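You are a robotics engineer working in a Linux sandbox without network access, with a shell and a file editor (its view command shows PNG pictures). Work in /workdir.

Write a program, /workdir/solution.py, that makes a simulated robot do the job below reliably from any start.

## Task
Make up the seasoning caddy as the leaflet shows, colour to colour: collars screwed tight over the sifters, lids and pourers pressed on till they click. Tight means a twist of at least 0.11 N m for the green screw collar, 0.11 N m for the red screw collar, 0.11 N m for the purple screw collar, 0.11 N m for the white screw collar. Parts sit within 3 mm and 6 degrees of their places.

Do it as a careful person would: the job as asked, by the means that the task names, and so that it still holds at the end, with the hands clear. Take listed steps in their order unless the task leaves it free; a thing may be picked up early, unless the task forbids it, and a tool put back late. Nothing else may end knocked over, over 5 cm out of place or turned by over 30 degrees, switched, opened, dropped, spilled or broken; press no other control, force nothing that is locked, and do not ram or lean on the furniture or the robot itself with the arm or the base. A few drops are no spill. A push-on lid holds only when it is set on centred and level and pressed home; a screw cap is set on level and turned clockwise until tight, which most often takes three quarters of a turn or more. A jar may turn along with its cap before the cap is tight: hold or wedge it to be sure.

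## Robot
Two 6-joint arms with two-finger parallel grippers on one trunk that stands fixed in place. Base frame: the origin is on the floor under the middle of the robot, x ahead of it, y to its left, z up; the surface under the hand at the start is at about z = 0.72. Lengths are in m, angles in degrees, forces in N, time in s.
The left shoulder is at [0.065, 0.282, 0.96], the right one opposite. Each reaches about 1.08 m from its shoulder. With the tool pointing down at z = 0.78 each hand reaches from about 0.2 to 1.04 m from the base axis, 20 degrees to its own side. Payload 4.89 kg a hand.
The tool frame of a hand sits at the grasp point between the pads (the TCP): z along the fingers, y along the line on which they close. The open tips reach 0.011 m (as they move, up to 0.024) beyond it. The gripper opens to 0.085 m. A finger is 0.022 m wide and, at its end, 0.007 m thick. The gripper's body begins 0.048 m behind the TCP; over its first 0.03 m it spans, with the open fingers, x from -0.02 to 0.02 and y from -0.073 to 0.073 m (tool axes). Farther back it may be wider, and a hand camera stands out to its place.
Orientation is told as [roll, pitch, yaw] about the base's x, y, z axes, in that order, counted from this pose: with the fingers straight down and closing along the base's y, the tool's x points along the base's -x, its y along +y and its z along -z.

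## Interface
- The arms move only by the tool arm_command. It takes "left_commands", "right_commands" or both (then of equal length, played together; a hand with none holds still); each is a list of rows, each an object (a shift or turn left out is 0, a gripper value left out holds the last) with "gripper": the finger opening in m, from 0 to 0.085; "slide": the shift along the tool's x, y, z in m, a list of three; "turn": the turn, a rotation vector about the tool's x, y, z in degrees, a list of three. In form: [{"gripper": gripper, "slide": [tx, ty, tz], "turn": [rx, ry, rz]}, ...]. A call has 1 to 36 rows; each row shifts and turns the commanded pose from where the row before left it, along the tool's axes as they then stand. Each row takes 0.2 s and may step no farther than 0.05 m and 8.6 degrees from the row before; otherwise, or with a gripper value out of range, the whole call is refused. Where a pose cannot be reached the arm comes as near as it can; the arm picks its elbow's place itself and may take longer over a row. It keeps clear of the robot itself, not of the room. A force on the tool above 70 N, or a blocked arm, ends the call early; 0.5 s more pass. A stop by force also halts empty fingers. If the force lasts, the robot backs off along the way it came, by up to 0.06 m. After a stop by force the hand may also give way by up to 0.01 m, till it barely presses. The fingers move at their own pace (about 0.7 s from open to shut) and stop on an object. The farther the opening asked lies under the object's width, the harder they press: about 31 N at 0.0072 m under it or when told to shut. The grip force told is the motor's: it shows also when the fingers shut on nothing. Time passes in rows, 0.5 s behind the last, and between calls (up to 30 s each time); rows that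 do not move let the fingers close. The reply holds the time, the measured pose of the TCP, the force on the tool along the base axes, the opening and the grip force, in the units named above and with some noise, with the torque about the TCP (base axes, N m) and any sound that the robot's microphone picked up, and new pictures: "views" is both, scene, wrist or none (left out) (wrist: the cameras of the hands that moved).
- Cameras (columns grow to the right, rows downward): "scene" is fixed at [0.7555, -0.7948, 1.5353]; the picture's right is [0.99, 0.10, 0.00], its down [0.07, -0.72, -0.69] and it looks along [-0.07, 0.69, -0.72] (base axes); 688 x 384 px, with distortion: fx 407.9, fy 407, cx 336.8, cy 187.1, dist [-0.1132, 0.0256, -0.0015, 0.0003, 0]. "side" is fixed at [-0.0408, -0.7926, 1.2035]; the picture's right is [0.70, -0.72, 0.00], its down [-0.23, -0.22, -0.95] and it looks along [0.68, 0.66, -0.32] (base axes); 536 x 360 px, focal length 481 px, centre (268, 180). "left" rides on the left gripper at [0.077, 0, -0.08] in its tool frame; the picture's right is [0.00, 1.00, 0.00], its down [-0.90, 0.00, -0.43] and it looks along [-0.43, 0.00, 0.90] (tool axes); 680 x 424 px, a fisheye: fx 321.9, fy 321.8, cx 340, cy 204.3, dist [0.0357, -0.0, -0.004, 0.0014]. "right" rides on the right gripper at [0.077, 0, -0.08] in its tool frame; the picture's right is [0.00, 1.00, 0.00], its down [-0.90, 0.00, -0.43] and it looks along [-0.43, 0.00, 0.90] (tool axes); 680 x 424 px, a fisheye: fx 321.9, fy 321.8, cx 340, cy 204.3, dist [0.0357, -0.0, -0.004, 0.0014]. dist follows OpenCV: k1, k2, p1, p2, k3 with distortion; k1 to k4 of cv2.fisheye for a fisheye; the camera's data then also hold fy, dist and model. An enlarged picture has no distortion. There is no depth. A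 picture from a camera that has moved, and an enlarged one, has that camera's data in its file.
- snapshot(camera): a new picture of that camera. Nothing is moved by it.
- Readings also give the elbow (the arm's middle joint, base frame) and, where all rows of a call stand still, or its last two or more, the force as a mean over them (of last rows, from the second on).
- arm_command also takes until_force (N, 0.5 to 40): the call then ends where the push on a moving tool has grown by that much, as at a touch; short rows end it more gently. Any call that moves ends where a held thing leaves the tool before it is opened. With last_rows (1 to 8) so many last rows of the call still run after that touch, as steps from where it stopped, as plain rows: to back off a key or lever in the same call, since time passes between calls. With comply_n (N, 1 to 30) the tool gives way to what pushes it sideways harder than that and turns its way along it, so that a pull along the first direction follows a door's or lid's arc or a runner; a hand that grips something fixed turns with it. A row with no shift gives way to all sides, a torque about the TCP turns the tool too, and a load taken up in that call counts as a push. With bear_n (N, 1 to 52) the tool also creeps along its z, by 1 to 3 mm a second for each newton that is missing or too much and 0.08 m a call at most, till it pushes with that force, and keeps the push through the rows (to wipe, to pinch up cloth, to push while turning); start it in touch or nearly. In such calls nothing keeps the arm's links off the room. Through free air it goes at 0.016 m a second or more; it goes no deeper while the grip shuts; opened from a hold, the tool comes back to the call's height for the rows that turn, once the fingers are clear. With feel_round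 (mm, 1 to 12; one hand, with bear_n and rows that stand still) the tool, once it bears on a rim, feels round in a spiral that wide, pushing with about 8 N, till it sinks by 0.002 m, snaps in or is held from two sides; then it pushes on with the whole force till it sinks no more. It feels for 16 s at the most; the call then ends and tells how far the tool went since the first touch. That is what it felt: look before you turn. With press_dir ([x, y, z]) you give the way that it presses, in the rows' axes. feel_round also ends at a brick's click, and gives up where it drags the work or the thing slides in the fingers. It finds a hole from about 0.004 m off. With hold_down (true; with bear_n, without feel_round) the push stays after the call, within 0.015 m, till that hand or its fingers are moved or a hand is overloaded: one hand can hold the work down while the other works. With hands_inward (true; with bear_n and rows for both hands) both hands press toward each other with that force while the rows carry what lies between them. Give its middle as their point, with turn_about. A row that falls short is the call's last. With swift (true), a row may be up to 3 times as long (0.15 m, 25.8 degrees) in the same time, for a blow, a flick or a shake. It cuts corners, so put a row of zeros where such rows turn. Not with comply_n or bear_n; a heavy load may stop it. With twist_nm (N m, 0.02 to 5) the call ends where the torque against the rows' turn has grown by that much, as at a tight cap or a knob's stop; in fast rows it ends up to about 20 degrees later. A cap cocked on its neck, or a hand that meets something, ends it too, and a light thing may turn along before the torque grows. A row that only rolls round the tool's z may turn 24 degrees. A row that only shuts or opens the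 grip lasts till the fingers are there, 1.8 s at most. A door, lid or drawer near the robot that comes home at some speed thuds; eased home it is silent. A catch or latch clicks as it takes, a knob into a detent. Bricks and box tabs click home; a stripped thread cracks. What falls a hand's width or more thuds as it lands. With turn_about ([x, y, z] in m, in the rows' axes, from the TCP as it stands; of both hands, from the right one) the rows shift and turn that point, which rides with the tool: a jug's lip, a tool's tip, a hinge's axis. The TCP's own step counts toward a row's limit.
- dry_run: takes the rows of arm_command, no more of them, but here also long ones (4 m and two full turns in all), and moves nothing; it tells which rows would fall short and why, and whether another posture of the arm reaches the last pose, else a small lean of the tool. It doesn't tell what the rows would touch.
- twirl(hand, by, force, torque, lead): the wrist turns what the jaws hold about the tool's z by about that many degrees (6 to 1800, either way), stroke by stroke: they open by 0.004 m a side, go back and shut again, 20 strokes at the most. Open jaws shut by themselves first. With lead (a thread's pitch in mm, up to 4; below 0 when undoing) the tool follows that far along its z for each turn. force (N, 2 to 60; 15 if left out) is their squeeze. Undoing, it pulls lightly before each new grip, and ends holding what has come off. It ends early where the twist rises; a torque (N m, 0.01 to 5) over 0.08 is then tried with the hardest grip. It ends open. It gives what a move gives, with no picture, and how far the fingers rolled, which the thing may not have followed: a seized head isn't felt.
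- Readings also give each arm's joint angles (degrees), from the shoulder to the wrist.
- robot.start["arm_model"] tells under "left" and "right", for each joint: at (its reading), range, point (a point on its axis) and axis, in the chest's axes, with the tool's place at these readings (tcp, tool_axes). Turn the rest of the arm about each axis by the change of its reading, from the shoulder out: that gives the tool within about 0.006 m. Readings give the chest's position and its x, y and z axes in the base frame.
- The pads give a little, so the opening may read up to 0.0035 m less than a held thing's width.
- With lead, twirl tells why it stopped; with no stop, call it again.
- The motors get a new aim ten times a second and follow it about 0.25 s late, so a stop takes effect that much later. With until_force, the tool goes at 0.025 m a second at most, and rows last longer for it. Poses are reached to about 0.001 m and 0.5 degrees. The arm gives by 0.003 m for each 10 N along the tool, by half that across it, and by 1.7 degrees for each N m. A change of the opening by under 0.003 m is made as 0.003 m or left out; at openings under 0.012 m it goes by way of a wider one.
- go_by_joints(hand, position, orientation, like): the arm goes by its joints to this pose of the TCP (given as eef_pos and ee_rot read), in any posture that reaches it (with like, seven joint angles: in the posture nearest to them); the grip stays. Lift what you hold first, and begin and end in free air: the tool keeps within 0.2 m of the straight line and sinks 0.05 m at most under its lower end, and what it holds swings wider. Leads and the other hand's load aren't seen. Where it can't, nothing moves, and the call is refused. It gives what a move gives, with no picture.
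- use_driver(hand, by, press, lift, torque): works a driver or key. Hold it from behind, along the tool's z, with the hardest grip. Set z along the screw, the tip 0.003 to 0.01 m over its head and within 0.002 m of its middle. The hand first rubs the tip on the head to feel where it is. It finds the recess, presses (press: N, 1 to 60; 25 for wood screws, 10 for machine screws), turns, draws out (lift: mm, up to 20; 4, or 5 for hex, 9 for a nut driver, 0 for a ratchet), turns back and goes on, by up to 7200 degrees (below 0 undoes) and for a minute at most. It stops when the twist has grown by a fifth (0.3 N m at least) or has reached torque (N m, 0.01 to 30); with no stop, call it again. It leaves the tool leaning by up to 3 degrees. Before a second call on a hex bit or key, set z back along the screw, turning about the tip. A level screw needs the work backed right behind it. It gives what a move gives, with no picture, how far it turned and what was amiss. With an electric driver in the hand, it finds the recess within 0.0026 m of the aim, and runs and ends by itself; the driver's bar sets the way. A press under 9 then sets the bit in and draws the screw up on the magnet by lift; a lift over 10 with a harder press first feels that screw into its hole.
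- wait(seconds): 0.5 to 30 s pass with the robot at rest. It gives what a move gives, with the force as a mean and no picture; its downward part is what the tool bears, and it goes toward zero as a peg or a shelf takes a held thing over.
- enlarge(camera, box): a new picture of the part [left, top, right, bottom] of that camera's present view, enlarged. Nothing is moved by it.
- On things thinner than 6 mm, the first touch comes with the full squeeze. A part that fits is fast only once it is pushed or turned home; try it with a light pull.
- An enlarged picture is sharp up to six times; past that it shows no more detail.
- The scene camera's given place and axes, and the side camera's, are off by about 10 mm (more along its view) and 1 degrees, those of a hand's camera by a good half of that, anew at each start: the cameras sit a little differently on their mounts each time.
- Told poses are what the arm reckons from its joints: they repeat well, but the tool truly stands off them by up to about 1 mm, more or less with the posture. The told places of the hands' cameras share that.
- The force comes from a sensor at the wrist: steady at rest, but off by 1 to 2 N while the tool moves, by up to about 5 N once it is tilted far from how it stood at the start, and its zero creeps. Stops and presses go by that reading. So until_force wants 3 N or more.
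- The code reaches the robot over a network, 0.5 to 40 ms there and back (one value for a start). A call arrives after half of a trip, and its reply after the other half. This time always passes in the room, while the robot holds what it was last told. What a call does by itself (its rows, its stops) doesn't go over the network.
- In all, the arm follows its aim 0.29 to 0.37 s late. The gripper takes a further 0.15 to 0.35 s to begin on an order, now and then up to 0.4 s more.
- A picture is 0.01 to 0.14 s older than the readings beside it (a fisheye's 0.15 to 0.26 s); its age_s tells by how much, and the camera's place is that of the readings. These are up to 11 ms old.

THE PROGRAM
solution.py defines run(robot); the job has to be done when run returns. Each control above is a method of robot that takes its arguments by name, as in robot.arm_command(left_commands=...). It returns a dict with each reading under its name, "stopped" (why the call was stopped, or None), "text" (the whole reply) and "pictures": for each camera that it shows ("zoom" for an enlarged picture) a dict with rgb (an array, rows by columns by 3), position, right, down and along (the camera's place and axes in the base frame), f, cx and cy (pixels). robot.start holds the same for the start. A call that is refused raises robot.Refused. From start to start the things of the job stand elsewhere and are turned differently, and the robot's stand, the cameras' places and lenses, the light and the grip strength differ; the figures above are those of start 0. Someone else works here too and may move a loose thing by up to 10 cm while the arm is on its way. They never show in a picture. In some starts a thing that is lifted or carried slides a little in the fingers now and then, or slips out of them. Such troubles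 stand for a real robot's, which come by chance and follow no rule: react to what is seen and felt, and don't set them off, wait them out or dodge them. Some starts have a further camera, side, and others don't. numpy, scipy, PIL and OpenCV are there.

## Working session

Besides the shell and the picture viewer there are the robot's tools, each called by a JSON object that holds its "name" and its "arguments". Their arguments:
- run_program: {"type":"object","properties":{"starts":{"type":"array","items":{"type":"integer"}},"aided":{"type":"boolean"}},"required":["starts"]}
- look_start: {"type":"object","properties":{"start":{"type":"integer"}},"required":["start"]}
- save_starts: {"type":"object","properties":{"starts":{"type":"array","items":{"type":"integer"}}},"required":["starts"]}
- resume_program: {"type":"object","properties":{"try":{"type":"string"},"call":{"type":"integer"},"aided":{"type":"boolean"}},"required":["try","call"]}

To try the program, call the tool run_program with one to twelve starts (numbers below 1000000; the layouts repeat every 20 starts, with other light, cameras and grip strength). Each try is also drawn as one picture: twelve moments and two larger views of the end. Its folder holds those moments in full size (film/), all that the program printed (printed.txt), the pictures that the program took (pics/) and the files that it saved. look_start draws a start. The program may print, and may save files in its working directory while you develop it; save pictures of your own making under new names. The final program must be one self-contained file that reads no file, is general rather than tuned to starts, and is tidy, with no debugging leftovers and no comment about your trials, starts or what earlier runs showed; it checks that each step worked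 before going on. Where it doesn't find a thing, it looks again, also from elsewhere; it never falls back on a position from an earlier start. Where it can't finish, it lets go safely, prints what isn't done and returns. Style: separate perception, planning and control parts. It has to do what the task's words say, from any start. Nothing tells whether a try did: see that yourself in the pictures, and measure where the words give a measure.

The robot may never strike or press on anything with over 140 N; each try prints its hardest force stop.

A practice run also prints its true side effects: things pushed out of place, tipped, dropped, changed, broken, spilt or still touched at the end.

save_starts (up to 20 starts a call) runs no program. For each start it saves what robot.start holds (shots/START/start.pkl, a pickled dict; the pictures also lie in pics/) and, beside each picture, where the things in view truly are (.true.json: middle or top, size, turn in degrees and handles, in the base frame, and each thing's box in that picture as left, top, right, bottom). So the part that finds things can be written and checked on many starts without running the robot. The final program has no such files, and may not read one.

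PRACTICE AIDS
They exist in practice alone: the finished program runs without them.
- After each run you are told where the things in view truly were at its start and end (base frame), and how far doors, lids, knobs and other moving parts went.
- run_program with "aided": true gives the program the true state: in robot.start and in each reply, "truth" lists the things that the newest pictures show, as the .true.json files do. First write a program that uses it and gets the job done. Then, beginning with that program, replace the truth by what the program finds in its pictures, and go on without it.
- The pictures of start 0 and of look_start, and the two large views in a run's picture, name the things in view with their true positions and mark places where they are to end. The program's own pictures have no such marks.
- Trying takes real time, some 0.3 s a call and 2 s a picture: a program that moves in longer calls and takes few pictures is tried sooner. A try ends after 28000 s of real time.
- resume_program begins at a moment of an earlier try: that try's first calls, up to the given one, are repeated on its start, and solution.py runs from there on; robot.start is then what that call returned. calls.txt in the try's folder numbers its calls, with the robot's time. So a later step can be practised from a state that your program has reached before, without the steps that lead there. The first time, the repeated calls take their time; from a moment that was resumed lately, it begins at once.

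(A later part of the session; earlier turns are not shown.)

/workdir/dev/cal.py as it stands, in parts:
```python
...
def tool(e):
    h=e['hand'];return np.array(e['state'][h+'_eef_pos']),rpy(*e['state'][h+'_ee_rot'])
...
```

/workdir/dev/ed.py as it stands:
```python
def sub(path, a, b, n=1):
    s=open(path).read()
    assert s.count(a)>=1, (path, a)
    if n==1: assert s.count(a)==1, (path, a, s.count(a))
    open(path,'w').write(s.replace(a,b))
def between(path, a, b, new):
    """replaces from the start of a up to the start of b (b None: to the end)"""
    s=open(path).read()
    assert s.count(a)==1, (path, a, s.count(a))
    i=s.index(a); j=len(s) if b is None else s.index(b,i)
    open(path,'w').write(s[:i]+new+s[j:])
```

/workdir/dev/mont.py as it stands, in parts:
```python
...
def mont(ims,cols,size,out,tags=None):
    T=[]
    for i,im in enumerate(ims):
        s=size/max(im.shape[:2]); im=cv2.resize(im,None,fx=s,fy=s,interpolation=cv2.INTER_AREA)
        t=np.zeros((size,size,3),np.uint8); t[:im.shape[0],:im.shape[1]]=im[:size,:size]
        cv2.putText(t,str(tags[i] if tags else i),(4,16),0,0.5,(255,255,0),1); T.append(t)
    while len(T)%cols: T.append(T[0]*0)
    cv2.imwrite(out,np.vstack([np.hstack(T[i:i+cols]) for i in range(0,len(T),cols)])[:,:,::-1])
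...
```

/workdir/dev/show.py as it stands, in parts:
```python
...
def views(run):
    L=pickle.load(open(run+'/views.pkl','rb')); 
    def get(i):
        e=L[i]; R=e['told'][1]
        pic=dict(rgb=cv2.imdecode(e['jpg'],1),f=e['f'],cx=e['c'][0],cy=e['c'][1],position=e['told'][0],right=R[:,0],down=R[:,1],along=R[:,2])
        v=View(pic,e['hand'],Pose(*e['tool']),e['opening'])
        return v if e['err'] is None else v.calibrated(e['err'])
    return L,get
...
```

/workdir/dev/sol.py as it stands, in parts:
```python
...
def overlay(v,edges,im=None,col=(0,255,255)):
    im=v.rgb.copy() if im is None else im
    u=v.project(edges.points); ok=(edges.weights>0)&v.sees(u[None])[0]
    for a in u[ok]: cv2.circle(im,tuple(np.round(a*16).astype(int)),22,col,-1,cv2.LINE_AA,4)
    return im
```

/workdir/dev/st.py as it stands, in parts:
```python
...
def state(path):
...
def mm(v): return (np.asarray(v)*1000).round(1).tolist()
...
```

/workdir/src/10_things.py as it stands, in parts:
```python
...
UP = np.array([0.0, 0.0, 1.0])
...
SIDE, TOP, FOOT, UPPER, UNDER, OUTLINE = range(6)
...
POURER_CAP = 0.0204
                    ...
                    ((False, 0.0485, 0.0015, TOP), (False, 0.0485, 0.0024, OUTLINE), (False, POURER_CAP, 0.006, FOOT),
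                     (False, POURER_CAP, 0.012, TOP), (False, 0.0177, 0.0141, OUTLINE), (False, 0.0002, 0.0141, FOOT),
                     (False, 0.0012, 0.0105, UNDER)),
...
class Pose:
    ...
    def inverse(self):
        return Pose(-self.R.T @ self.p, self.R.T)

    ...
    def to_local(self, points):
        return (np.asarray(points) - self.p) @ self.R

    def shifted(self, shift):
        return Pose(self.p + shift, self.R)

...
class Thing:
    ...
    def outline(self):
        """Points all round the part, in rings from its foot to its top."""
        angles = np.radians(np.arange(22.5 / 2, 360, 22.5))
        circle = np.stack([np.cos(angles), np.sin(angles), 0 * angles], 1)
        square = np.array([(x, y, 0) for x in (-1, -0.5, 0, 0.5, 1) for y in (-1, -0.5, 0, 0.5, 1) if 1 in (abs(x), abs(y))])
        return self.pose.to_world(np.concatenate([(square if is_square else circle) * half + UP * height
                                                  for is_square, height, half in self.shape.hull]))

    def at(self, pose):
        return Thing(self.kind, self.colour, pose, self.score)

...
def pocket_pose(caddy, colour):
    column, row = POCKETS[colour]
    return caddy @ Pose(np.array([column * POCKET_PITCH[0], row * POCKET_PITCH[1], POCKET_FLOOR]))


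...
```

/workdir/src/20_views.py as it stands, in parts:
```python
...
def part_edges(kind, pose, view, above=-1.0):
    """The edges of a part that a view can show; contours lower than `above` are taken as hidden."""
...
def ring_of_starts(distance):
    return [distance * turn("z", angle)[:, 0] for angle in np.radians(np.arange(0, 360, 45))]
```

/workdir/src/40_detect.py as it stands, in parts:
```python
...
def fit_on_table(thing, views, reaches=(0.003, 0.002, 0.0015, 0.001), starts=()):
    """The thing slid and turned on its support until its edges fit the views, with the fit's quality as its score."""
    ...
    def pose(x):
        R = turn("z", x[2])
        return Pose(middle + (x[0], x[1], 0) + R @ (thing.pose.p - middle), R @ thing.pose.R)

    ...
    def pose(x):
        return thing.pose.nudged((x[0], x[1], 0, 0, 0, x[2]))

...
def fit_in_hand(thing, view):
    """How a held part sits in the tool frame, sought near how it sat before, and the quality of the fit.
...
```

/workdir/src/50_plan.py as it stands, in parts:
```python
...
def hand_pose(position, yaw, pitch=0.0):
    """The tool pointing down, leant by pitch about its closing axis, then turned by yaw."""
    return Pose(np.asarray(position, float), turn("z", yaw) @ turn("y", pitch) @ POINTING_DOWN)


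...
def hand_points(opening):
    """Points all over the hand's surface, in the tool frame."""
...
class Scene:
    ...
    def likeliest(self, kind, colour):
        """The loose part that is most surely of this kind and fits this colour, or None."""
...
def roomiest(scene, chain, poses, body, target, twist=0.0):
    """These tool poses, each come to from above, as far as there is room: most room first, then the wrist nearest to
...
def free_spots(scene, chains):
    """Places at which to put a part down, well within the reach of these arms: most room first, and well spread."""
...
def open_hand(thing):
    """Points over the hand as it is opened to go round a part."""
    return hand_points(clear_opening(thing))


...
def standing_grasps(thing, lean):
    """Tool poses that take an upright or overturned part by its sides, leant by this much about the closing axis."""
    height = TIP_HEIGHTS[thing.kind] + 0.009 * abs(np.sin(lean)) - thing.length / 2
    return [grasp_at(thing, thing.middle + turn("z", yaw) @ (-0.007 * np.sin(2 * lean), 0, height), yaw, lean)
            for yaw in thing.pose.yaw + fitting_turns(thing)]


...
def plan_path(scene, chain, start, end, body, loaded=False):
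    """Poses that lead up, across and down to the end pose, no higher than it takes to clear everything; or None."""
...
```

```bash
cd /workdir; cat src/75_handle.py src/80_seat.py src/90_job.py; cat dev/hook.py dev/e9.py dev/st.py dev/t16.py
```

```text
# ======================================================================================================================
# The job: picking up and putting down
# ======================================================================================================================

def take(cell, arm, thing, grasp):
    """Looks at the part from close by, lowers the open fingers round it, grips it and lifts it a little."""
    grip = grasp.inverse() @ thing.pose
    above = UP * (thing.outline()[:, 2].max() + HOVER - grasp.p[2])
    arm.set_opening(clear_opening(thing))
    cell.travel(arm, grasp.shifted(above))
    confirm(arm, thing)
    grasp = thing.pose @ grip.inverse()
    arm.move(grasp.shifted(above - UP * 0.02))
    if arm.feel_toward(grasp, 5):
        raise Missing(thing)
    confirm(arm, thing)
    arm.move(thing.pose @ grip.inverse())
    arm.close_on(thing)
    cell.scene.loose.remove(thing)
    arm.rise(arm.pose.p[2] + 0.015)
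    check_hold(arm)


def resting_place(cell, arm, pitch):
    """The tool pose that sets the held part on a free spot, pitched by this much and handy for the worker; or None."""
    scene, part, worker = cell.scene, arm.held, cell.worker
    attitude = part.at(arm.pose.nudged((0, 0, 0, 0, pitch, 0)) @ part.pose).settled()

    def handy(thing):
        if thing.attitude == UPRIGHT or thing.attitude not in thing.shape.attitudes:
            return True
        return any(roomiest(scene, worker.chain, grasps[::3], open_hand(thing), None)
                   for grasps, _ in rolling_grasps(thing))

    for spot in free_spots(scene, {arm.chain, worker.chain}):
        rests = [part.resting(spot, turn("z", angle) @ attitude) for angle in np.radians(np.arange(0, 360, 20))]
        tool = cell.choose(arm, [rest.pose @ part.pose.inverse() for rest in rests if handy(rest)], open_hand(part))
        if tool:
            return tool
    return None


def put_down(cell, arm, pitch=0.0):
    """Sets the held part on the table, pitched by this much if there is room for that."""
    scene, part = cell.scene, arm.held
    tool = resting_place(cell, arm, pitch) or resting_place(cell, arm, 0.0)
    if tool is None:
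        raise Setback(f"no room to put the {part} down")
    rest = tool @ part.pose
    cell.travel(arm, tool.shifted(UP * 0.04))
    if seen_in_hand(arm):
        tool = rest @ part.pose.inverse()
    arm.move(tool.shifted(UP * 0.02))
    arm.feel_toward(tool.shifted(-UP * 0.004), 4, row=0.003)
    if not arm.gripping() or arm.pose.p[2] > tool.p[2] + 0.015:
        raise Setback(f"the {part} did not come down on the table")
    part = part.resting(arm.release().middle[:2], rest.R)
    scene.take_in([part])
    arm.rise_over(part)
    if part.attitude not in part.shape.attitudes:
        look_round(cell, part)


def bring(cell, thing):
    """Moves a part a step nearer to standing where the worker can take it from straight above."""
    ways = ways_to_bring(thing)
    near, far = sorted(cell.arms, key=lambda arm: level_gap(arm.chain.base, thing.middle))
    for arm, chosen in ((near, ways[:3]), (far, ways[:3]), (near, ways[3:]), (far, ways[3:])):
        for grasps, pitch in chosen:
            grasp = cell.choose(arm, grasps, open_hand(thing), thing.middle)
            if grasp:
                take(cell, arm, thing, grasp)
                put_down(cell, arm, pitch)
                return
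    raise Missing(thing)


def pick_up(cell, kind, colour):
    """Ends with the part for this place held upright in the worker's hand."""
    for _ in range(6):
        thing = find(cell, kind, colour)
        grasps = standing_grasps(thing, 0) if thing.attitude == UPRIGHT else []
        grasp = cell.choose(cell.worker, grasps, open_hand(thing), thing.middle)
        if grasp:
            take(cell, cell.worker, thing, grasp)
            return
        bring(cell, thing)
    raise Setback(f"the {thing} cannot be brought within reach")


# ======================================================================================================================
# The job: putting the parts in their places
# ======================================================================================================================

TIGHTENING_TORQUE = 0.25  # N m; a good margin over the twist that counts as tight
TWIRL_OPENING = 0.07
PRESSING_FORCE = 35
CLICK = re.compile("snap|click")
LANDINGS = {  # the force of the first touch in its place, and how high over its seat a part may stand then
    "jar": (6, 0.004), "cruet": (6, 0.004), "sifter": (4, 0.002), "collar": (4, THREAD_TRAVEL + 0.003),
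    "lid": (4, 0.0035), "pourer": (4, 0.008)}
RETOUCHES = [np.zeros(3)] + [0.0007 * turn("z", angle)[:, 0] for angle in np.radians((0, 180, 60, 240, 120, 300))]
PRESSING_OPENINGS = {"collar": 0.029, "lid": 0.016, "pourer": 0.014}  # puts the fingertips on the part's flat top


def screwing_hand():
    """Points over the room that the hand sweeps as it screws."""
    points = hand_points(TWIRL_OPENING)
    return np.concatenate([points @ turn("z", angle).T for angle in np.radians((-90, -45, 0, 45, 90))])


def line_up(cell, colour):
    """Brings the held part level and exactly over its place, just short of touching. Returns the pose to end in."""
    arm, scene = cell.worker, cell.scene
    part = arm.held
    goal = scene.place_of(part.kind, colour)
    options = [goal.nudged((0, 0, 0, 0, 0, angle)) @ part.pose.inverse() for angle in fitting_turns(part)]
    tool = cell.choose(arm, options, screwing_hand() if part.kind == "collar" else open_hand(part), goal.p)
    if tool is None:
        raise BadHold(f"no room to set the {part} in its place")
    turned = goal.inverse() @ tool @ part.pose
    rim = TABLE + CADDY_HEIGHT
    if part.kind in BASE_OF:
        rim = scene.seated_thing(BASE_OF[part.kind], colour).outline()[:, 2].max()

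    def tool_at(foot):
        end = scene.place_of(part.kind, colour) @ turned
        return end.shifted(UP * (foot - end.p[2])) @ part.pose.inverse()

    cell.travel(arm, tool_at(max(rim + HOVER, CARRY_HEIGHT + 0.005)))
    track_caddy(scene, arm)
    arm.move(tool_at(rim + HOVER))
    check_hold(arm)
    if part.kind in BASE_OF and not measure_seated(scene, arm, BASE_OF[part.kind], colour):
        cell.done.discard((BASE_OF[part.kind], colour))
        raise BadHold(f"the place for the {part} is not seen clearly")
    arm.move(tool_at(rim + 0.007), pace=0.5)
    check_hold(arm)
    arm.move(tool_at(rim + 0.004))
    return tool_at(scene.place_of(part.kind, colour).p[2])


def lower_into(arm, end):
    """Lowers the held part until it rests in its place. Where it meets the rim, it is tried a hair to the side."""
    force, highest = LANDINGS[arm.held.kind]
    rise = UP * (arm.aim.p[2] - end.p[2])
    for aside in RETOUCHES:
        arm.move(end.shifted(aside + rise))
        if not (arm.feel_toward(end.shifted(aside - UP * 0.004), force, row=0.002) and arm.gripping()):
            break
        if arm.pose.p[2] - end.p[2] < highest:
            return
    raise Setback(f"the {arm.held} did not go into its place")


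def set_on(cell, colour):
    """Sets the held part on its place, presses it if it is to click, and lets go of it."""
    arm, scene = cell.worker, cell.scene
    kind = arm.held.kind
    end = line_up(cell, colour)
    arm.heard = ""
    lower_into(arm, end)
    scene.seat(kind, colour, arm.load()[0].pose)
    if kind in ("lid", "pourer"):
        arm.feel_toward(arm.aim.shifted(-UP * 0.013), 15, row=0.001)
    part = arm.release()
    if kind != "collar":
        arm.rise_over(part)


def over_seated(cell, kind, colour, body, twist):
    """A tool pose with which to come down on the middle of a seated part's top."""
    thing = cell.scene.seated_thing(kind, colour)
    top = thing.pose.p + UP * (thing.length + fingertip(0.02))
    poses = [hand_pose(top, yaw) for yaw in np.radians(np.arange(0, 360, 20))]
    ranked = roomiest(cell.scene, cell.worker.chain, poses, body, top, twist)
    if not ranked:
        raise Setback(f"no room over the {thing}")
    return ranked[0]


def hover_over(cell, kind, colour, twist):
    arm = cell.worker
    cell.travel(arm, over_seated(cell, kind, colour, arm.body(), twist).shifted(UP * 0.07))
    track_caddy(cell.scene, arm)


def check_seated(cell, kind, colour):
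    """Makes sure by eye that a part is in its place, from other sides too if the first look does not show it."""
    for twist in (None, *np.radians((80, -80, 0))):
        if twist is not None:
            hover_over(cell, kind, colour, twist)
        if measure_seated(cell.scene, cell.worker, kind, colour):
            return
    thing = cell.scene.seated_thing(kind, colour)
    del cell.scene.seated[kind, colour]
    raise Missing(thing)


def press_top(cell, kind, colour, force):
    """Presses on a seated part with the fingertips. Returns how far its top stands above where it should."""
    arm = cell.worker
    opening = PRESSING_OPENINGS[kind]
    tool = over_seated(cell, kind, colour, hand_points(opening), arm.twist)
    tool = tool.shifted(UP * (fingertip(opening) - fingertip(0.02)))
    arm.set_opening(opening)
    arm.move(tool.shifted(UP * (arm.pose.p[2] - tool.p[2])))
    arm.move(tool.shifted(UP * 0.014))
    if not arm.feel_toward(tool.shifted(-UP * 0.005), 4, row=0.002):
        raise Setback(f"the {colour} {kind} is not under the fingers")
    if force > 4:
        arm.feel_toward(tool.shifted(-UP * 0.022), force, row=0.001)
    proud = arm.pose.p[2] - tool.p[2]
    arm.rise(tool.p[2] + 0.05)
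    return proud


def press_home(cell, kind, colour):
    """Presses a lid or pourer harder, with the fingertips, if it has not clicked yet."""
    arm = cell.worker
    check_seated(cell, kind, colour)
    if not CLICK.search(arm.heard):
        proud = press_top(cell, kind, colour, PRESSING_FORCE)
        if not CLICK.search(arm.heard) and proud > 0.0005:
            cell.scene.loosen(kind, colour)
            raise Setback(f"the {colour} {kind} did not click")


def round_collar(cell, colour, raised):
    """Brings the open fingers down round a seated collar, upright and with room to screw. Returns the collar."""
    arm = cell.worker
    collar = cell.scene.seated_thing("collar", colour)
    collar.pose = collar.pose.shifted(UP * raised)
    grasps = roomiest(cell.scene, arm.chain, standing_grasps(collar, 0), screwing_hand(), collar.middle, arm.twist)
    if not grasps:
        raise Setback(f"no room for the fingers round the {collar}")
    arm.set_opening(clear_opening(collar))
    arm.move(grasps[0].shifted(UP * (arm.pose.p[2] - grasps[0].p[2])))
    if arm.feel_toward(grasps[0], 5):
        raise Setback(f"the fingers do not go round the {collar}")
    return collar


def square_up(cell, colour):
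    """Turns a jar back by its collar where tightening has left it askew in its pocket."""
    arm = cell.worker
    for _ in range(3):
        skew = jar_skew(cell.scene, arm, colour)
        if skew is None or abs(skew) < np.radians(2):
            return
        arm.close_on(round_collar(cell, colour, 0.0))
        arm.move(Pose(arm.aim.p, turn("z", -skew) @ arm.aim.R), pace=0.1)
        arm.rise_over(arm.release())


def screw_tight(cell, kind, colour):
    """Screws a collar down until the twist is reached and it sits at full depth; else unscrews it for a fresh start."""
    arm = cell.worker
    proud = THREAD_TRAVEL
    for _ in range(3):
        collar = round_collar(cell, colour, proud)
        tight = arm.twirl(1260, TIGHTENING_TORQUE)
        arm.rise_over(collar)
        proud = press_top(cell, kind, colour, 4)
        if tight and proud < 0.0015:
            check_seated(cell, kind, colour)
            square_up(cell, colour)
            return
    round_collar(cell, colour, proud)
    arm.twirl(-1080, 4 * TIGHTENING_TORQUE)
    arm.set_opening(TWIRL_OPENING)
    cell.scene.loosen(kind, colour)
    raise Setback(f"the {colour} collar did not screw down")


FINISHING = {"jar": check_seated, "sifter": check_seated, "collar": screw_tight,
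             "lid": press_home, "cruet": check_seated, "pourer": press_home}


# ======================================================================================================================
# The job: its steps in order, and what to do when one fails
# ======================================================================================================================

PLACES = [(kind, colour) for kind in STEPS for colour in SHAPES["jar" if kind == "sifter" else kind].colours]
ATTEMPT_TWISTS = np.radians((0, 0, 60, -60, 30, -30, 100, -100))


def recover(cell, setback, kind, colour):
    """Frees the hands where need be, and gets what is known of the scene in line with what is there."""
    scene, doubtful = cell.scene, []
    if isinstance(setback, Missing):
        scene.write_off(setback.thing)
        doubtful.append(setback.thing)
    for arm in cell.arms:
        if arm.held and not arm.gripping():
            part = arm.release()
            doubtful.append(part)
            if part.kind == kind and level_gap(part.middle, scene.place_of(kind, colour).p) < 0.005:
                scene.seat(kind, colour, part.pose)
                scene.loosen(kind, colour)
    if isinstance(setback, CaddyMoved):
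        find_caddy(cell)
    for arm in cell.arms:
        ready = arm is cell.worker and arm.held and arm.held.kind == kind and arm.held.pose.R[2, 2] < -0.97
        if arm.held and (isinstance(setback, BadHold) or not ready):
            put_down(cell, arm)
    for thing in doubtful:
        look_round(cell, thing)


def work_on(cell, kind, colour):
    """Takes the part for a place from wherever it has got to until it is fast there."""
    if (kind, colour) in cell.scene.seated:
        hover_over(cell, kind, colour, cell.twist)
    else:
        if cell.worker.held is None:
            pick_up(cell, kind, colour)
        set_on(cell, colour)
    FINISHING[kind](cell, kind, colour)
    cell.done.add((kind, colour))


def still_to_do(cell):
    return [place for place in PLACES if place not in cell.done]


def assemble(cell):
    """Works on the first place that is not done, again and again; each place gets so many attempts."""
    twists = {place: list(ATTEMPT_TWISTS) for place in PLACES}
    setback = None
    while still_to_do(cell):
        place = still_to_do(cell)[0]
        if not twists[place]:
            raise Stuck(f"every attempt at the {place[1]} place's {place[0]} has failed")
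        cell.twist = twists[place].pop(0)
        try:
            if setback:
                recover(cell, setback, *place)
            work_on(cell, *place)
            setback = None
        except Setback as trouble:
            setback = trouble
            print(f"Trying again: {setback}.")


def empty_hand(cell, arm):
    """Puts down what an arm still holds: on a free spot, or failing that on whatever is under it."""
    try:
        if arm.held and arm.gripping():
            put_down(cell, arm)
    except Setback:
        for part in arm.load():
            arm.feel_toward(arm.aim.shifted(UP * (TABLE - part.outline()[:, 2].min())), 4)
    if arm.held:
        arm.release()


def withdraw(cell):
    """Takes both hands out of the way, empty."""
    for arm in cell.arms:
        try:
            empty_hand(cell, arm)
            cell.park(arm)
        except (Setback, arm.robot.Refused) as trouble:
            print(f"The {arm.hand} arm could not withdraw: {trouble}.")


def run(robot):
    cell = Cell(robot)
    try:
        first_survey(cell)
        assemble(cell)
    except (Stuck, Setback, robot.Refused) as trouble:
        print(f"Giving up: {trouble}.")
    withdraw(cell)
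    left = ", ".join(f"{kind} ({colour})" for kind, colour in still_to_do(cell))
    print(f"Not done: {left}." if left else "The caddy is made up.")


# ---- dev hook
import pickle, time, sys, traceback, os
LOG = []
np.set_printoptions(suppress=True, linewidth=200)
def mm(v): return (np.asarray(v) * 1000).round(1).tolist()
def deg(R): return Rotation.from_matrix(R).as_rotvec(degrees=True).round(1).tolist()
_OUT = open('trace.txt', 'w')
def tr(*a): print(*a, file=_OUT, flush=True)
_pic = Arm.picture
def _picture(self, box):
    v = _pic(self, box)
    f = sys._getframe(2)
    LOG.append(dict(tag=f.f_code.co_name, hand=self.hand, jpg=cv2.imencode('.jpg', v.rgb, [1, 96])[1], f=v.focus, c=v.centre,
                    told=(v.told.p, v.told.R), tool=(v.tool.p, v.tool.R), opening=v.opening, err=self.mount_error, t=self.readings['time_s']))
    return v
Arm.picture = _picture
_call = Arm.call
def _c(self, name, **k):
    r = _call(self, name, **k)
    extra = [t for t in r['text'].split('\n') if not t.startswith(('left_', 'right_', 'chest', 'time_s')) and 'joints allow' not in t]
    opts = {a: b for a, b in k.items() if not a.endswith('_commands')}
    if extra or (opts and list(opts) != ['until_force']):
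        tr('   ', r['time_s'], name, opts, mm(self.pose.p), 'F', r[self.hand + '_force'], 'T', r[self.hand + '_ft_torque'], 'w', r[self.hand + '_gripper_width'], [e.replace('the force on the tool changed by as much as was asked','UF').split('; the commanded pose')[0][:400] for e in extra])
    return r
Arm.call = _c
def _wrap(name, show):
    f = globals()[name]
    def g(*a, **k):
        r = f(*a, **k)
        if sys._getframe(1).f_code.co_name not in ('detect',): show(r, *a, **k)
        return r
    globals()[name] = g
def _note(kind, pose): LOG[-1].setdefault('fit', []).append((kind, pose.p, pose.R))
def _s1(r, thing, views, *a): _note(thing.kind, r.pose); tr(' pic', len(LOG) - 1, 'table', thing, mm(r.pose.p), 'd', mm(r.pose.p - thing.pose.p)[:2], deg(r.pose.R @ thing.pose.R.T)[2], 'q', round(r.score, 2))
def _s2(r, thing, view, *a, **k): _note(thing.kind, r.pose); tr(' pic', len(LOG) - 1, 'top', thing, mm(r.pose.p), 'd', mm(r.pose.p - thing.pose.p)[:2], deg(r.pose.R @ thing.pose.R.T)[2], 'q', round(r.score, 2))
def _s3(r, thing, view): grip = thing.pose; _note(thing.kind, view.tool @ r[0]); tr(' pic', len(LOG) - 1, 'hand', thing, mm(r[0].p), 'd', mm(r[0].p - grip.p), deg(r[0].R @ grip.R.T), 'q', round(r[1], 2), 'w', view.opening)
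def _s4(r, views, guess): _note('caddy', r[0]); tr(' pic', len(LOG) - 1, 'caddy', mm(r[0].p)[:2], 'd', mm(r[0].p - guess.p)[:2], deg(r[0].R @ guess.R.T)[2], 'q', round(r[1], 2))
def _s5(r, *a): tr('calibrate', mm(r[0][:3]), np.degrees(r[0][3:]).round(2), mm(r[1].p), round(np.degrees(r[1].yaw), 2), 'q', round(r[2], 2))
_wrap('fit_on_table', _s1); _wrap('fit_seated', _s2); _wrap('fit_in_hand', _s3); _wrap('fit_caddy', _s4); _wrap('exact_mount', _s5); _wrap('find_leaflet', lambda r, *a: tr('leaflet', mm(r[0].p), round(np.degrees(r[0].yaw), 1), 'q', round(r[1], 2)))
def dump(): pickle.dump(LOG, open('views.pkl', 'wb'))
def truth(job, word=''):
    r = job.worker.robot.snapshot(camera='scene')
    for t in r.get('truth', []):
        if word in t['name']: tr('  TRUE', t['name'], mm(t['centre']), t['yaw'], t['tilt'], mm(t['foot_top_z']))
def save_state(job, name):
    """For resume_program: prints the number of calls by the time."""
    S = dict(arms=[{k: v for k, v in a.__dict__.items() if k not in ('robot', 'readings')} for a in job.arms],
             job={k: v for k, v in job.__dict__.items() if k not in ('arms', 'worker')}, worker=job.worker.hand)
    def plain(o):
        if isinstance(o, (Pose, Thing, Scene, Kinematics, Plan)): return ('@', type(o).__name__, plain(o.__dict__))
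        if isinstance(o, dict): return {k: plain(v) for k, v in o.items()}
        if isinstance(o, list): return [plain(v) for v in o]
        if isinstance(o, tuple): return tuple(plain(v) for v in o)
        return o
    pickle.dump(plain(S), open(name + '.pkl', 'wb')); tr('STATE', name, job.worker.readings['time_s'])
def load_state(robot, path):
    def back(o):
        if isinstance(o, tuple) and len(o) == 3 and isinstance(o[0], str) and o[0] == '@':
            x = object.__new__(globals()[o[1]]); x.__dict__.update(back(o[2])); return x
        if isinstance(o, dict): return {k: back(v) for k, v in o.items()}
        if isinstance(o, list): return [back(v) for v in o]
        if isinstance(o, tuple): return tuple(back(v) for v in o)
        return o
    S = back(pickle.load(open(path, 'rb'))); job = object.__new__(Cell); job.__dict__.update(S['job']); job.arms = []
    readings = dict(robot.wait(seconds=0.5))
    for d in S['arms']:
        a = object.__new__(Arm); a.__dict__.update(d); a.robot = robot; a.readings = readings; a.aim = a.pose; a.heard = ''; job.arms.append(a)
    job.__dict__.setdefault('done', set(job.scene.seated))
    job.arms.sort(key=lambda a: a.hand != S['worker'])
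    return job
def _step(name):
    f = globals()[name]
    def g(cell, *a, **k):
        tr('#', cell.worker.readings['time_s'], name, *[x.hand if isinstance(x, Arm) else (mm(x.p), round(np.degrees(x.yaw)), 'lean', round(np.degrees(np.arcsin(x.R[2, 0])))) if isinstance(x, Pose) else mm(x) if isinstance(x, np.ndarray) and x.ndim == 1 else '' if isinstance(x, np.ndarray) else x for x in a])
        r = f(cell, *a, **k)
        if name in ('first_survey', 'survey_again', 'look_round'): tr('  loose', len(cell.scene.loose), [f"{t}{('','(l)','(o)')[t.attitude]} {t.middle[0]:.3f} {t.middle[1]:.3f} {t.score:.2f}" for t in cell.scene.loose])
        if name == 'press_top': tr('  proud', mm(r))
        if name == 'work_on' and a[1] in ('green', 'yellow') or name == 'first_survey': save_state(cell, 's_' + (a[0] if a else 'survey'))
        return r
    globals()[name] = g
for _n in ('work_on', 'take', 'put_down', 'recover', 'look_round', 'survey_again', 'first_survey', 'find_caddy', 'press_top', 'hover_over', 'square_up', 'withdraw'): _step(_n)
_run = run
def run(robot):
    try: _run(robot)
    except Exception: traceback.print_exc()
    dump()
def go_on(robot, path):
    try:
        cell = load_state(robot, '/workdir/runs/' + path)
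        assemble(cell)
        withdraw(cell)
    except Exception: traceback.print_exc()
    dump()
_recover = recover
def recover(cell, setback, *a):
    n = len(LOG); pic = cell.worker.robot.enlarge(camera='scene', box=[150, 40, 560, 384])['pictures']['zoom']['rgb']
    cv2.imwrite(f'rec_{n}.jpg', pic[..., ::-1]); dump()
    return _recover(cell, setback, *a)
def twin(t): return t.at(t.pose @ Pose(UP * t.length, turn('y', np.pi)))
def nearest(cell, kind, colour, point):
    c = [t for t in cell.scene.loose if t.kind == kind and t.colour == colour and level_gap(t.middle, point) < 0.15]
    return min(c, key=lambda t: level_gap(t.middle, point), default=None)
def grab(cell, thing, ways):
    for grasps, lean in ways:
        for arm in sorted(cell.arms, key=lambda arm: level_gap(arm.chain.base, thing.middle)):
            g = cell.choose(arm, grasps, open_hand(thing), thing.middle)
            if g:
                take(cell, arm, thing, g); return arm, lean
    raise Setback('no roll grasp')
def seen(cell, thing, note):
    old = cell.scene.loose[0]
    if old in cell.scene.loose: cell.scene.loose.remove(old)
    n = len(LOG); look_round(cell, old.middle); new = nearest(cell, thing.kind, thing.colour, old.middle)
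    print(note, str(thing), 'pics', n, old.middle[:2].round(3), 'want', old.attitude, 'got', new and (new.attitude, mm(new.middle - old.middle)[:2], round(float(new.score), 2)))
    if new is None: cell.scene.loose.insert(0, old); return old
    return new
def upset(cell, thing):
    if thing.kind == 'sifter':
        arm, lean = grab(cell, thing, [(standing_grasps(thing, ROLLING_LEANS[0]), ROLLING_LEANS[0])])
        for spot in free_spots(cell.scene, {arm.chain, cell.worker.chain}):
            g = cell.choose(arm, [hand_pose((*spot, TABLE + 0.085), yaw, np.radians(-70)) for yaw in np.radians(np.arange(0, 360, 20))], open_hand(thing))
            if g: break
        cell.travel(arm, g); part = arm.release(); arm.rise(arm.pose.p[2] + 0.05)
        cell.scene.take_in([part.resting(part.middle[:2], turn('y', np.pi))])
        return seen(cell, thing, 'dropped')
    arm, lean = grab(cell, thing, [(standing_grasps(thing, l), l) for l in ROLLING_LEANS])
    put_down(cell, arm, -np.sign(lean) * np.pi / 2); thing = seen(cell, thing, 'on edge')
    if thing.attitude == LYING:
        arm, lean = grab(cell, thing, rolling_grasps(twin(thing)))
        put_down(cell, arm, -np.sign(lean) * np.pi / 2); thing = seen(cell, thing, 'overturned')
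    return thing
def assemble(cell):
    for kind, colour in (('sifter', 'grey'), ('lid', 'green'), ('collar', 'white'), ('lid', 'white'), ('collar', 'purple'))[:3] if int(cell.scene.caddy.p[0] * 1e4) % 2 else (('sifter', 'grey'), ('lid', 'white'), ('collar', 'purple')):
        try:
            thing = upset(cell, cell.scene.likeliest(kind, colour))
            for _ in range(4):
                if thing.attitude == UPRIGHT: break
                bring(cell, thing)
                thing = nearest(cell, kind, colour, cell.scene.loose[0].middle) if kind == 'sifter' else cell.scene.loose[0]
                print(' brought', str(thing), thing and thing.attitude)
            cell.scene.loose.remove(thing); cell.scene.loose.insert(0, thing); seen(cell, thing, 'end')
        except Exception as e:
            print('FAILED', kind, repr(e), traceback.format_exc().splitlines()[-5:-2:2])
            try: recover(cell, e, 'jar', 'white')
            except Exception as e: print('FAILED again', repr(e)); break
    cell.done.update(PLACES)
from show import *
np.set_printoptions(suppress=True,linewidth=220)
def state(path):
    G=globals()
    def back(o):
        if isinstance(o, tuple) and len(o) == 3 and isinstance(o[0], str) and o[0] == '@':
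            x = object.__new__(G[o[1]]); x.__dict__.update(back(o[2])); return x
        if isinstance(o, dict): return {k: back(v) for k, v in o.items()}
        if isinstance(o, list): return [back(v) for v in o]
        if isinstance(o, tuple): return tuple(back(v) for v in o)
        return o
    S=back(pickle.load(open(path,'rb'))); return S['job']['scene'],{a['hand']:a['chain'] for a in S['arms']}
def mm(v): return (np.asarray(v)*1000).round(1).tolist()
def leaflet_box(P):
    w=LEAFLET_HALF_WIDTH; t=np.array([np.tan(LEAFLET_LEAN),0,1])*LEAFLET_HEIGHT
    return Edges.joined([line_edges((0,-w,0),(0,w,0),60)]+[line_edges((0,s*w,0),t+(0,s*w,0),40) for s in (-1,1)]+[line_edges(t+(0,-w,0),t+(0,w,0),60)]+[line_edges((0,s*w,0),(LEAFLET_DEPTH,s*w,0),20) for s in (-1,1)]+[line_edges((LEAFLET_DEPTH,-.5,0),(LEAFLET_DEPTH,.5,0),60)]).placed(P)

def mounts(run):
    S=pickle.load(open(run+'/s_survey.pkl','rb')); return {a['hand']:a['mount_error'] for a in S['arms']}
def survey_views(run):
    L,get=views(run); err=mounts(run)
    return [get(i).calibrated(err[e['hand']]) for i,e in enumerate(L[:15])]
from st import *
sc,ch=state('runs/025_start38/s_cruet.pkl'); c=ch['right']
L,get=views('runs/025_start38'); e=L[210]; tool=Pose(*e['tool']); k,p,R=e['fit'][-1]
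sc.loose=[]
part=Thing('pourer','yellow',tool.inverse()@Pose(p,R))
att=part.at(tool.nudged((0,0,0,0,np.pi/2,0))@part.pose).settled()
print(len(sc.spots), sc.span, mm(sc.leaflet.p))
for spot in free_spots(sc,{c}):
    rests=[part.resting(spot,turn('z',a)@att) for a in np.radians(np.arange(0,360,20))]
    poses=[r.pose@part.pose.inverse() for r in rests]
    body=open_hand(part); ok=roomiest(sc,c,poses,body,None)
    print(spot.round(3),len(ok),'low',round(poses[0].to_world(body)[:,2].min(),4),[bool(plan_path(sc,c,tool,p,body)) for p in ok[:3]])
```

```bash
cd /workdir; export PYTHONPATH=$PYTHONPATH:dev; cat dev/t14.py; echo ------; cat dev/t7.py; echo ------; cat dev/show.py; echo -----; cat dev/t17.py; cat build.sh; ls runs | tail -30
```

```text
from st import *
for spec in '024_start12:44,45,46,47,51,52,53,54 024_start14:44,45 024_start15:44,45,46,47 024_start17:44,45,46,47 024_start13:34,35,36,37'.split():
    run,idx=spec.split(':'); L,get=views('runs/'+run); out=[]
    for i in map(int,idx.split(',')):
        v=get(i); kind,p,R=L[i]['fit'][-1]; t=Thing(kind,'white' if kind=='lid' else 'grey',Pose(p,R))
        if L[i]['tag']=='confirm':
            f=fit_on_table(t,[v],(0.003, 0.002, 0.0015, 0.001, 0.0007, 0.0005), ring_of_starts(0.004)); out.append((i,'c',t.attitude,round(f.score,2),mm(f.middle-t.middle)[:2]))
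        else:
            P,q=fit_in_hand(t.at(v.tool.inverse()@t.pose),v); out.append((i,'h',t.attitude,round(q,2)))
    print(run,*out)
------
# t7.py RUN...: detection on the first survey
from st import *
import sol
def survey(run):
    if '005' in run:
        L,V=load(run); E,p,R=pickle.load(open(run+'/cal.pkl','rb'))
        return [v.calibrated(E[v.hand]) for v,e in zip(V,L) if e['tag']=='survey'],Pose(p,R)
    V=survey_views(run)
    return V,fit_caddy(V,search_caddy(V)[0])[0]
if __name__=='__main__':
  for run in sys.argv[1:]:
    V,c=survey(run); t=time.time(); sc=Scene(c,find_leaflet(V,c)[0]); D=detect(V,WORK_AREA,AS_LAID_OUT,sc.ruled_out)
    want=['sifter']*4+[f'{c} {k}' for k in SHAPES if k!='sifter' for c in SHAPES[k].colours]; extra=[]; low=[]
    for d in D:
        if str(d) in want: want.remove(str(d)); low.append((str(d),round(float(d.score),2)))
        else: extra.append((str(d),round(float(d.score),2),d.middle[:2].round(3).tolist()))
    sc.take_in(D); sc.mark_spots(*bare_table(V,WORK_AREA))
    print(run[5:],'missing',want,'extra',extra,'low',low[-2:],'spots',len(sc.spots),round(time.time()-t,1))
------
# show.py RUN idx cols size [raw]: pictures of a run with the fitted edges
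from sol import *
def views(run):
    L=pickle.load(open(run+'/views.pkl','rb')); 
    def get(i):
        e=L[i]; R=e['told'][1]
        pic=dict(rgb=cv2.imdecode(e['jpg'],1),f=e['f'],cx=e['c'][0],cy=e['c'][1],position=e['told'][0],right=R[:,0],down=R[:,1],along=R[:,2])
        v=View(pic,e['hand'],Pose(*e['tool']),e['opening'])
        return v if e['err'] is None else v.calibrated(e['err'])
    return L,get
if __name__=='__main__':
    L,get=views(sys.argv[1])
    idx=eval('list(range(len(L)))['+sys.argv[2]+']') if ':' in sys.argv[2] else [int(a) for a in sys.argv[2].split(',')]
    ims=[]; idx=[i for i in idx if i<len(L)]
    for i in idx:
        v=get(i); im=v.rgb.copy()
        if len(sys.argv)<6:
            for kind,p,R in L[i].get('fit',[]):
                im=overlay(v,caddy_edges().placed(Pose(p,R)) if kind=='caddy' else part_edges(kind,Pose(p,R),v),im)
        ims.append(im)
    mont(ims,int(sys.argv[3]),int(sys.argv[4]),'v/a.png',[f"{i} {L[i]['tag']}" for i in idx])
-----
# t17.py RUN,first,count,x,y: lying bottles near a point
from st import *
A=('up','ly','ov'); ims=[]
for spec in sys.argv[1:]:
    run,a,n,x,y=spec.split(','); L,get=views('runs/'+run); V=[get(i) for i in range(int(a),int(a)+int(n))]; p=np.array([float(x),float(y),TABLE])
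    t0=time.time(); D=detect(V,around(p,.17),after_a_fall("jar"),lambda p:False)
    print(spec,round(time.time()-t0,1),[f"{d}/{A[d.attitude]} {d.middle[0]:.3f} {d.middle[1]:.3f} {d.score:.2f}" for d in D])
    best=None
    for g in propose(V,around(p,.12),[('jar',LYING),('cruet',LYING)]):
        if level_gap(g.middle,p)>.04: continue
        S=best_views(V,g.middle,5)
        if not S: continue
        t=fit_on_table(g,S); q=np.median([fit_on_table(t,[v],(0.002,0.0015,0.001)).score for v in S[:3]]); P=paint_of(t,S)
        if t.score>.3: print('   ',t.kind,A[t.attitude],mm(t.middle)[:2],round(np.degrees(t.heading)),'g %.2f fit %.2f q %.2f'%(g.score,t.score,q),identify(t,S),None if P is None else P.astype(float).round(2),len(S))
        if best is None or g.score+q>best[0]: best=(g.score+q,t,S)
    if best:
        for v in best[2][:2]:
            im=overlay(v,part_edges(best[1].kind,best[1].pose,v)); c=v.project(best[1].middle).astype(int); ims.append(cv2.getRectSubPix(im,(300,300),tuple(map(float,c))))
mont(ims,4,400,'v/a.png',None)
#!/bin/bash
# build.sh            -> final solution.py ; build.sh dev/x.py ... -> solution.py with these dev files appended
cd /workdir; cat src/*.py "$@" > solution.py; python3 -m py_compile solution.py && rm -rf __pycache__
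023_start20
023_start21
023_start22
023_start23
023_start24
023_start25
023_start26
023_start27
023_start28
023_start29
023_start30
023_start31
024_start12
024_start13
024_start14
024_start15
024_start17
024_start18
025_start32
025_start33
025_start34
025_start35
025_start36
025_start37
025_start38
025_start39
025_start40
025_start41
025_start42
025_start43
```

```bash
cd /workdir; export PYTHONPATH=$PYTHONPATH:dev; cat > dev/t18.py <<'EOF'
# refit confirm views of a run with the present edge models
from st import *
ims=[]
for spec in sys.argv[1:]:
    run,idx=spec.split(':'); L,get=views('runs/'+run); out=[]
    for i in map(int,idx.split(',')):
        v=get(i); kind,p,R=L[i]['fit'][-1]; t=Thing(kind,'yellow',Pose(p,R))
        f=fit_on_table(t,[v],(0.003, 0.002, 0.0015, 0.001, 0.0007, 0.0005), ring_of_starts(0.004)+ring_of_starts(0.009)); out.append((i,L[i]['tag'],kind,t.attitude,round(float(f.score),2),mm(f.middle-t.middle)[:2]))
        ims.append(overlay(v,part_edges(kind,f.pose,v)))
    print(run,*out,sep='\n')
mont(ims,3,450,'v/a.png',None)
EOF
python3 dev/t18.py 025_start38:178,183,188
cat > dev/t19.py <<'EOF'
from st import *
for run in ('025_start38','025_start39','025_start33'):
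    sc,ch=state(f'runs/{run}/s_survey.pkl'); c=ch['right']
    for kind,colour in (('jar','white'),('lid','red'),('collar','green')):
        t=sc.likeliest(kind,colour); g=roomiest(sc,c,standing_grasps(t,0),open_hand(t),t.middle)
        if not g: continue
        g=g[0]; part=t.at(g.inverse()@t.pose); sc.loose.remove(t); body=np.concatenate([hand_points(.04),part.outline()]); start=g.shifted(UP*.015)
        for name,end in (('caddy',hand_pose(pocket_pose(sc.caddy,colour).p+UP*.2,g.yaw)),('table',Pose(np.append(free_spots(sc,{c})[1],g.p[2]+.04),g.R))):
            t0=time.time(); P=plan_path(sc,c,start,end,body,True)
            print(run,t,name,mm(start.p),'->',P and [[round(x) for x in mm(p.p)] for p in P],round(time.time()-t0,1))
        sc.loose.append(t)
EOF
python3 dev/t19.py
```

```text
025_start38
(178, 'confirm', 'pourer', 1, 0.31, [0.8, -2.7])
(183, 'confirm', 'pourer', 1, 0.36, [-0.0, -0.2])
(188, 'confirm', 'pourer', 1, 0.33, [0.0, -0.6])
025_start38 white jar caddy [385.5, -315.9, 796.5] -> [[386, -316, 926], [694, -322, 930], [606, -232, 930], [606, -232, 930]] 0.0
025_start38 white jar table [385.5, -315.9, 796.5] -> [[386, -316, 822], [426, -111, 822], [426, -111, 926], [452, 20, 926], [452, 20, 822]] 0.1
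025_start38 red lid caddy [662.4, 211.9, 760.1] -> [[662, 212, 785], [572, 136, 785], [572, 136, 906], [437, 21, 930], [436, -321, 930], [524, -232, 930], [524, -232, 930]] 0.1
025_start38 red lid table [662.4, 211.9, 760.1] -> [[662, 212, 785], [466, 33, 785], [466, 33, 890], [452, 20, 890], [452, 20, 785]] 0.1
025_start38 green collar caddy [581.8, 194.2, 759.7] -> [[582, 194, 785], [570, 138, 785], [570, 138, 898], [524, -68, 930], [524, -68, 930]] 0.0
025_start38 green collar table [581.8, 194.2, 759.7] -> [[582, 194, 785], [464, 36, 785], [464, 36, 890], [452, 20, 890], [452, 20, 785]] 0.0
025_start39 white jar caddy [385.9, -381.2, 796.5] -> [[386, -381, 926], [694, -321, 930], [606, -232, 930], [606, -232, 930]] 0.0
025_start39 white jar table [385.9, -381.2, 796.5] -> [[386, -381, 822], [484, -428, 822], [484, -428, 822]] 0.0
025_start39 red lid caddy [500.9, 44.2, 760.1] -> [[501, 44, 890], [436, 21, 930], [436, -321, 930], [524, -232, 930], [524, -232, 930]] 0.1
025_start39 red lid table [500.9, 44.2, 760.1] -> [[501, 44, 785], [468, 100, 785], [468, 100, 785]] 0.0
025_start33 white jar caddy [526.5, -140.7, 796.5] -> [[526, -141, 926], [536, -321, 930], [794, -321, 930], [706, -232, 930], [706, -232, 930]] 0.1
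025_start33 white jar table [526.5, -140.7, 796.5] -> [[526, -141, 926], [522, -122, 926], [522, -122, 822], [468, 84, 822], [468, 84, 822]] 0.0
025_start33 red lid caddy [799.9, -12.9, 760.1] -> [[800, -13, 890], [794, -321, 930], [536, -321, 930], [624, -232, 930], [624, -232, 930]] 0.1
025_start33 red lid table [799.9, -12.9, 760.1] -> [[800, -13, 890], [794, 21, 890], [737, 32, 890], [737, 32, 785], [468, 84, 785], [468, 84, 785]] 0.1
```

View /workdir/v/a.png

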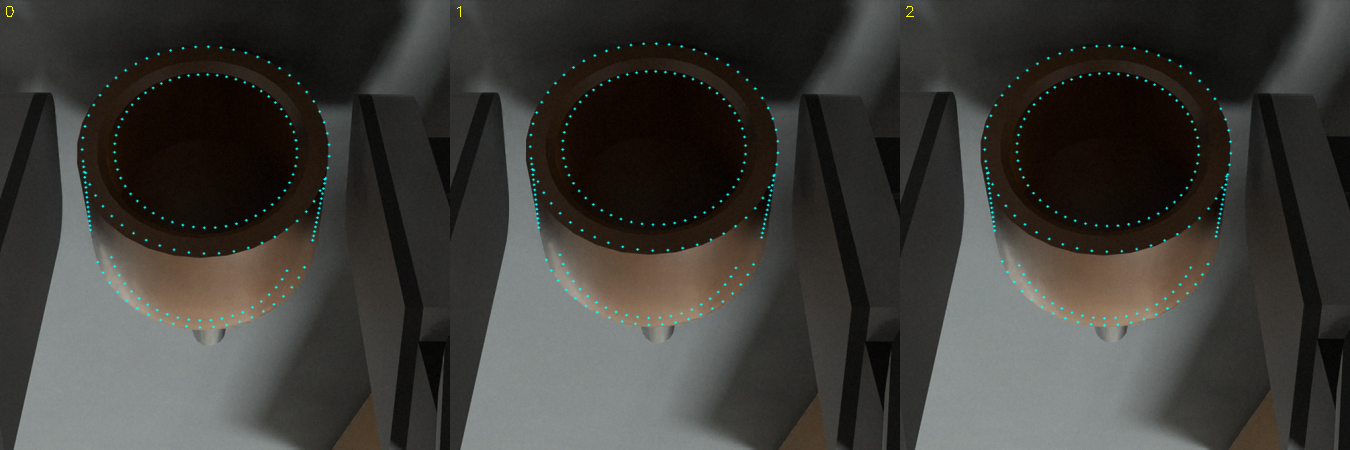

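```bash
cd /workdir; export PYTHONPATH=$PYTHONPATH:dev; cat dev/sol.py | head -30; python3 - <<'EOF'
from ed import *
sub('src/10_things.py','(False, POURER_CAP, 0.012, TOP), (False, 0.0177','(False, POURER_CAP, 0.012, UPPER), (False, 0.0177')
EOF
cat > dev/t20.py <<'EOF'
# quality of pourer fits in a batch, by the side from which it is seen
from st import *
import glob
for run in sorted(glob.glob('runs/025_start*')):
    L,get=views(run); out=[]
    for i,e in enumerate(L):
        if e.get('fit') and e['fit'][-1][0]=='pourer' and e['tag'] in ('confirm','seen_in_hand'):
            v=get(i); kind,p,R=e['fit'][-1]; t=Thing(kind,'yellow',Pose(p,R)); eye=t.pose.to_local(v.camera.p)
            if e['tag']=='confirm': q=fit_on_table(t,[v],(0.002, 0.0015, 0.001, 0.0007, 0.0005)).score
            else: q=fit_in_hand(t.at(v.tool.inverse()@t.pose),v)[1]
            out.append(f"{i}{e['tag'][0]}{'B' if eye[2]<0 else 'A'}{q:.2f}")
    print(run[5:],*out)
EOF
python3 dev/t20.py
```

```text
import glob,pickle,time,sys
exec(''.join(open(f).read() for f in sorted(glob.glob('/workdir/src/*.py'))))
from mont import mont
def rpy(r,p,y): return Rotation.from_euler('xyz',[r,p,y],degrees=True).as_matrix()@np.diag([-1.,1,-1])
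def load(run):
    L=pickle.load(open(run+'/log.pkl','rb'))
    return L,[View(e['pic'],e['hand'],Pose(np.array(e['state'][e['hand']+'_eef_pos']),rpy(*e['state'][e['hand']+'_ee_rot'])),e['state'][e['hand']+'_gripper_width']) for e in L]
def overlay(v,edges,im=None,col=(0,255,255)):
    im=v.rgb.copy() if im is None else im
    u=v.project(edges.points); ok=(edges.weights>0)&v.sees(u[None])[0]
    for a in u[ok]: cv2.circle(im,tuple(np.round(a*16).astype(int)),22,col,-1,cv2.LINE_AA,4)
    return im
025_start32 195cB0.73 196cB0.63 197sB0.69 198sB0.75 199cA0.88 200cA0.83 201sA0.82 202sA0.90 203cA0.84 204cA0.78 205sA0.85 207sA0.86 209sA0.87 211cA0.87 212cA0.68 213sA0.76 214sA0.77 215cA0.88 216cA0.83 217sA0.78 218sA0.85 219cA0.89 220cA0.82 221sA0.84 223sA0.88 225sA0.88
025_start33 194cB0.58 195cB0.63 196sB0.74 197sB0.81 198cA0.82 199cA0.81 200sA0.83 201sA0.85 202cA0.83 203cA0.77 204sA0.85 206sA0.89 208sA0.86 210cB0.78 211cB0.55 212sB0.72 213sB0.73 214cA0.87 215cA0.60 216sA0.90 217sA0.93 218cA0.89 219cA0.81 220sA0.89 222sA0.90 224sA0.87
025_start34 184cA0.75 185cA0.81 186sA0.84 187sA0.85 188cA0.75 189cA0.77 190sA0.84 192sA0.84 194sA0.87 196sA0.81 198sA0.87 200cA0.82 201cA0.84 202sA0.78 203sA0.87 204cA0.85 205cA0.89 206sA0.88 208sA0.87 210sA0.86
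025_start35 188cB0.62 189cB0.51 190sB0.66 191sB0.76 192cA0.84 193cA0.84 194sA0.88 195sA0.90 196cA0.84 197cA0.79 198sA0.79 200sA0.85 202sA0.85 204cA0.83 205cA0.57 206sA0.90 207sA0.91 208cA0.92 209cA0.81 210sA0.85 212sA0.88 214sA0.86
025_start36 177cB0.76 178cB0.74 179sB0.75 180sB0.66 181cA0.75 182cA0.84 183sA0.85 184sA0.87 185cA0.83 186cA0.81 187sA0.88 189sA0.86 191sA0.86 193cA0.89 194cA0.84 195sA0.88 196sA0.88 197cA0.86 198cA0.89 199sA0.87 200sA0.91 201cA0.90 202cA0.80 203sA0.83 205sA0.84 207sA0.89 209sA0.83 211sA0.91
025_start37 183cA0.82 184cA0.67 185sA0.81 186sA0.88 187cA0.74 188cA0.78 189sA0.77 191sA0.80 193sA0.84 195cA0.83 196cA0.82 197sA0.88 198sA0.92 199cA0.84 200cA0.87 201sA0.91 203sA0.86 205sA0.90 207sA0.88 209sA0.88
025_start38 177cB0.55 178cB0.36 182cB0.52 183cB0.36 187cB0.53 188cB0.34 192cA0.75 193cA0.72 194sA0.75 195sA0.82 196cA0.80 197cA0.58 198sA0.82 199sA0.88 200cA0.82 201cA0.71 202sA0.73 204sA0.76 206sA0.80 208cA0.77 209cA0.52 210sA0.84 211sA0.93 212cA0.88 213cA0.87 214sA0.89 215sA0.82 216cA0.87 217cA0.83 218sA0.89 220sA0.88 222sA0.86 224sA0.89 226sA0.91 228sA0.85 230sA0.88
025_start39
025_start40 189cB0.77 190cB0.64 191sB0.79 192sB0.76 193cA0.82 194cA0.73 195sA0.83 196sA0.87 197cA0.88 198cA0.76 199sA0.88 201sA0.88 203sA0.88 205cB0.76 206cB0.60 207sB0.75 208sB0.70 209cA0.85 210cA0.84 211sA0.79 212sA0.85 213cA0.90 214cA0.81 215sA0.89 217sA0.84 219sA0.87
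025_start41 204cB0.75 205cB0.55 206sB0.71 207sB0.78 208cA0.82 209cA0.84 210sA0.78 211sA0.81 212cA0.74 213cA0.71 214sA0.83 216sA0.89 218sA0.88 220cB0.80 221cB0.68 222sB0.69 223sB0.78 224cA0.89 225cA0.86 226sA0.77 227sA0.88 228cA0.85 229cA0.77 230sA0.89 232sA0.90 234sA0.90
025_start42 192cA0.81 193cA0.78 194sA0.82 196sA0.87 198sA0.88 200cA0.88 201cA0.81 202sA0.86 203sA0.87 204cA0.87 205cA0.92 206sA0.92 207sA0.93 208cA0.84 209cA0.87 210sA0.93 212sA0.90 214sA0.89
025_start43 186cB0.67 187cB0.50 188sB0.72 189sB0.67 190cA0.67 191cA0.78 192sA0.82 193sA0.83 194cA0.74 195cA0.79 196sA0.83 198sA0.86 200sA0.86 202cA0.79 203cA0.59 204sA0.81 205sA0.81 206cA0.87 207cA0.80 208sA0.76 209sA0.87 210cA0.87 211cA0.87 212sA0.90 214sA0.88 216sA0.86
```

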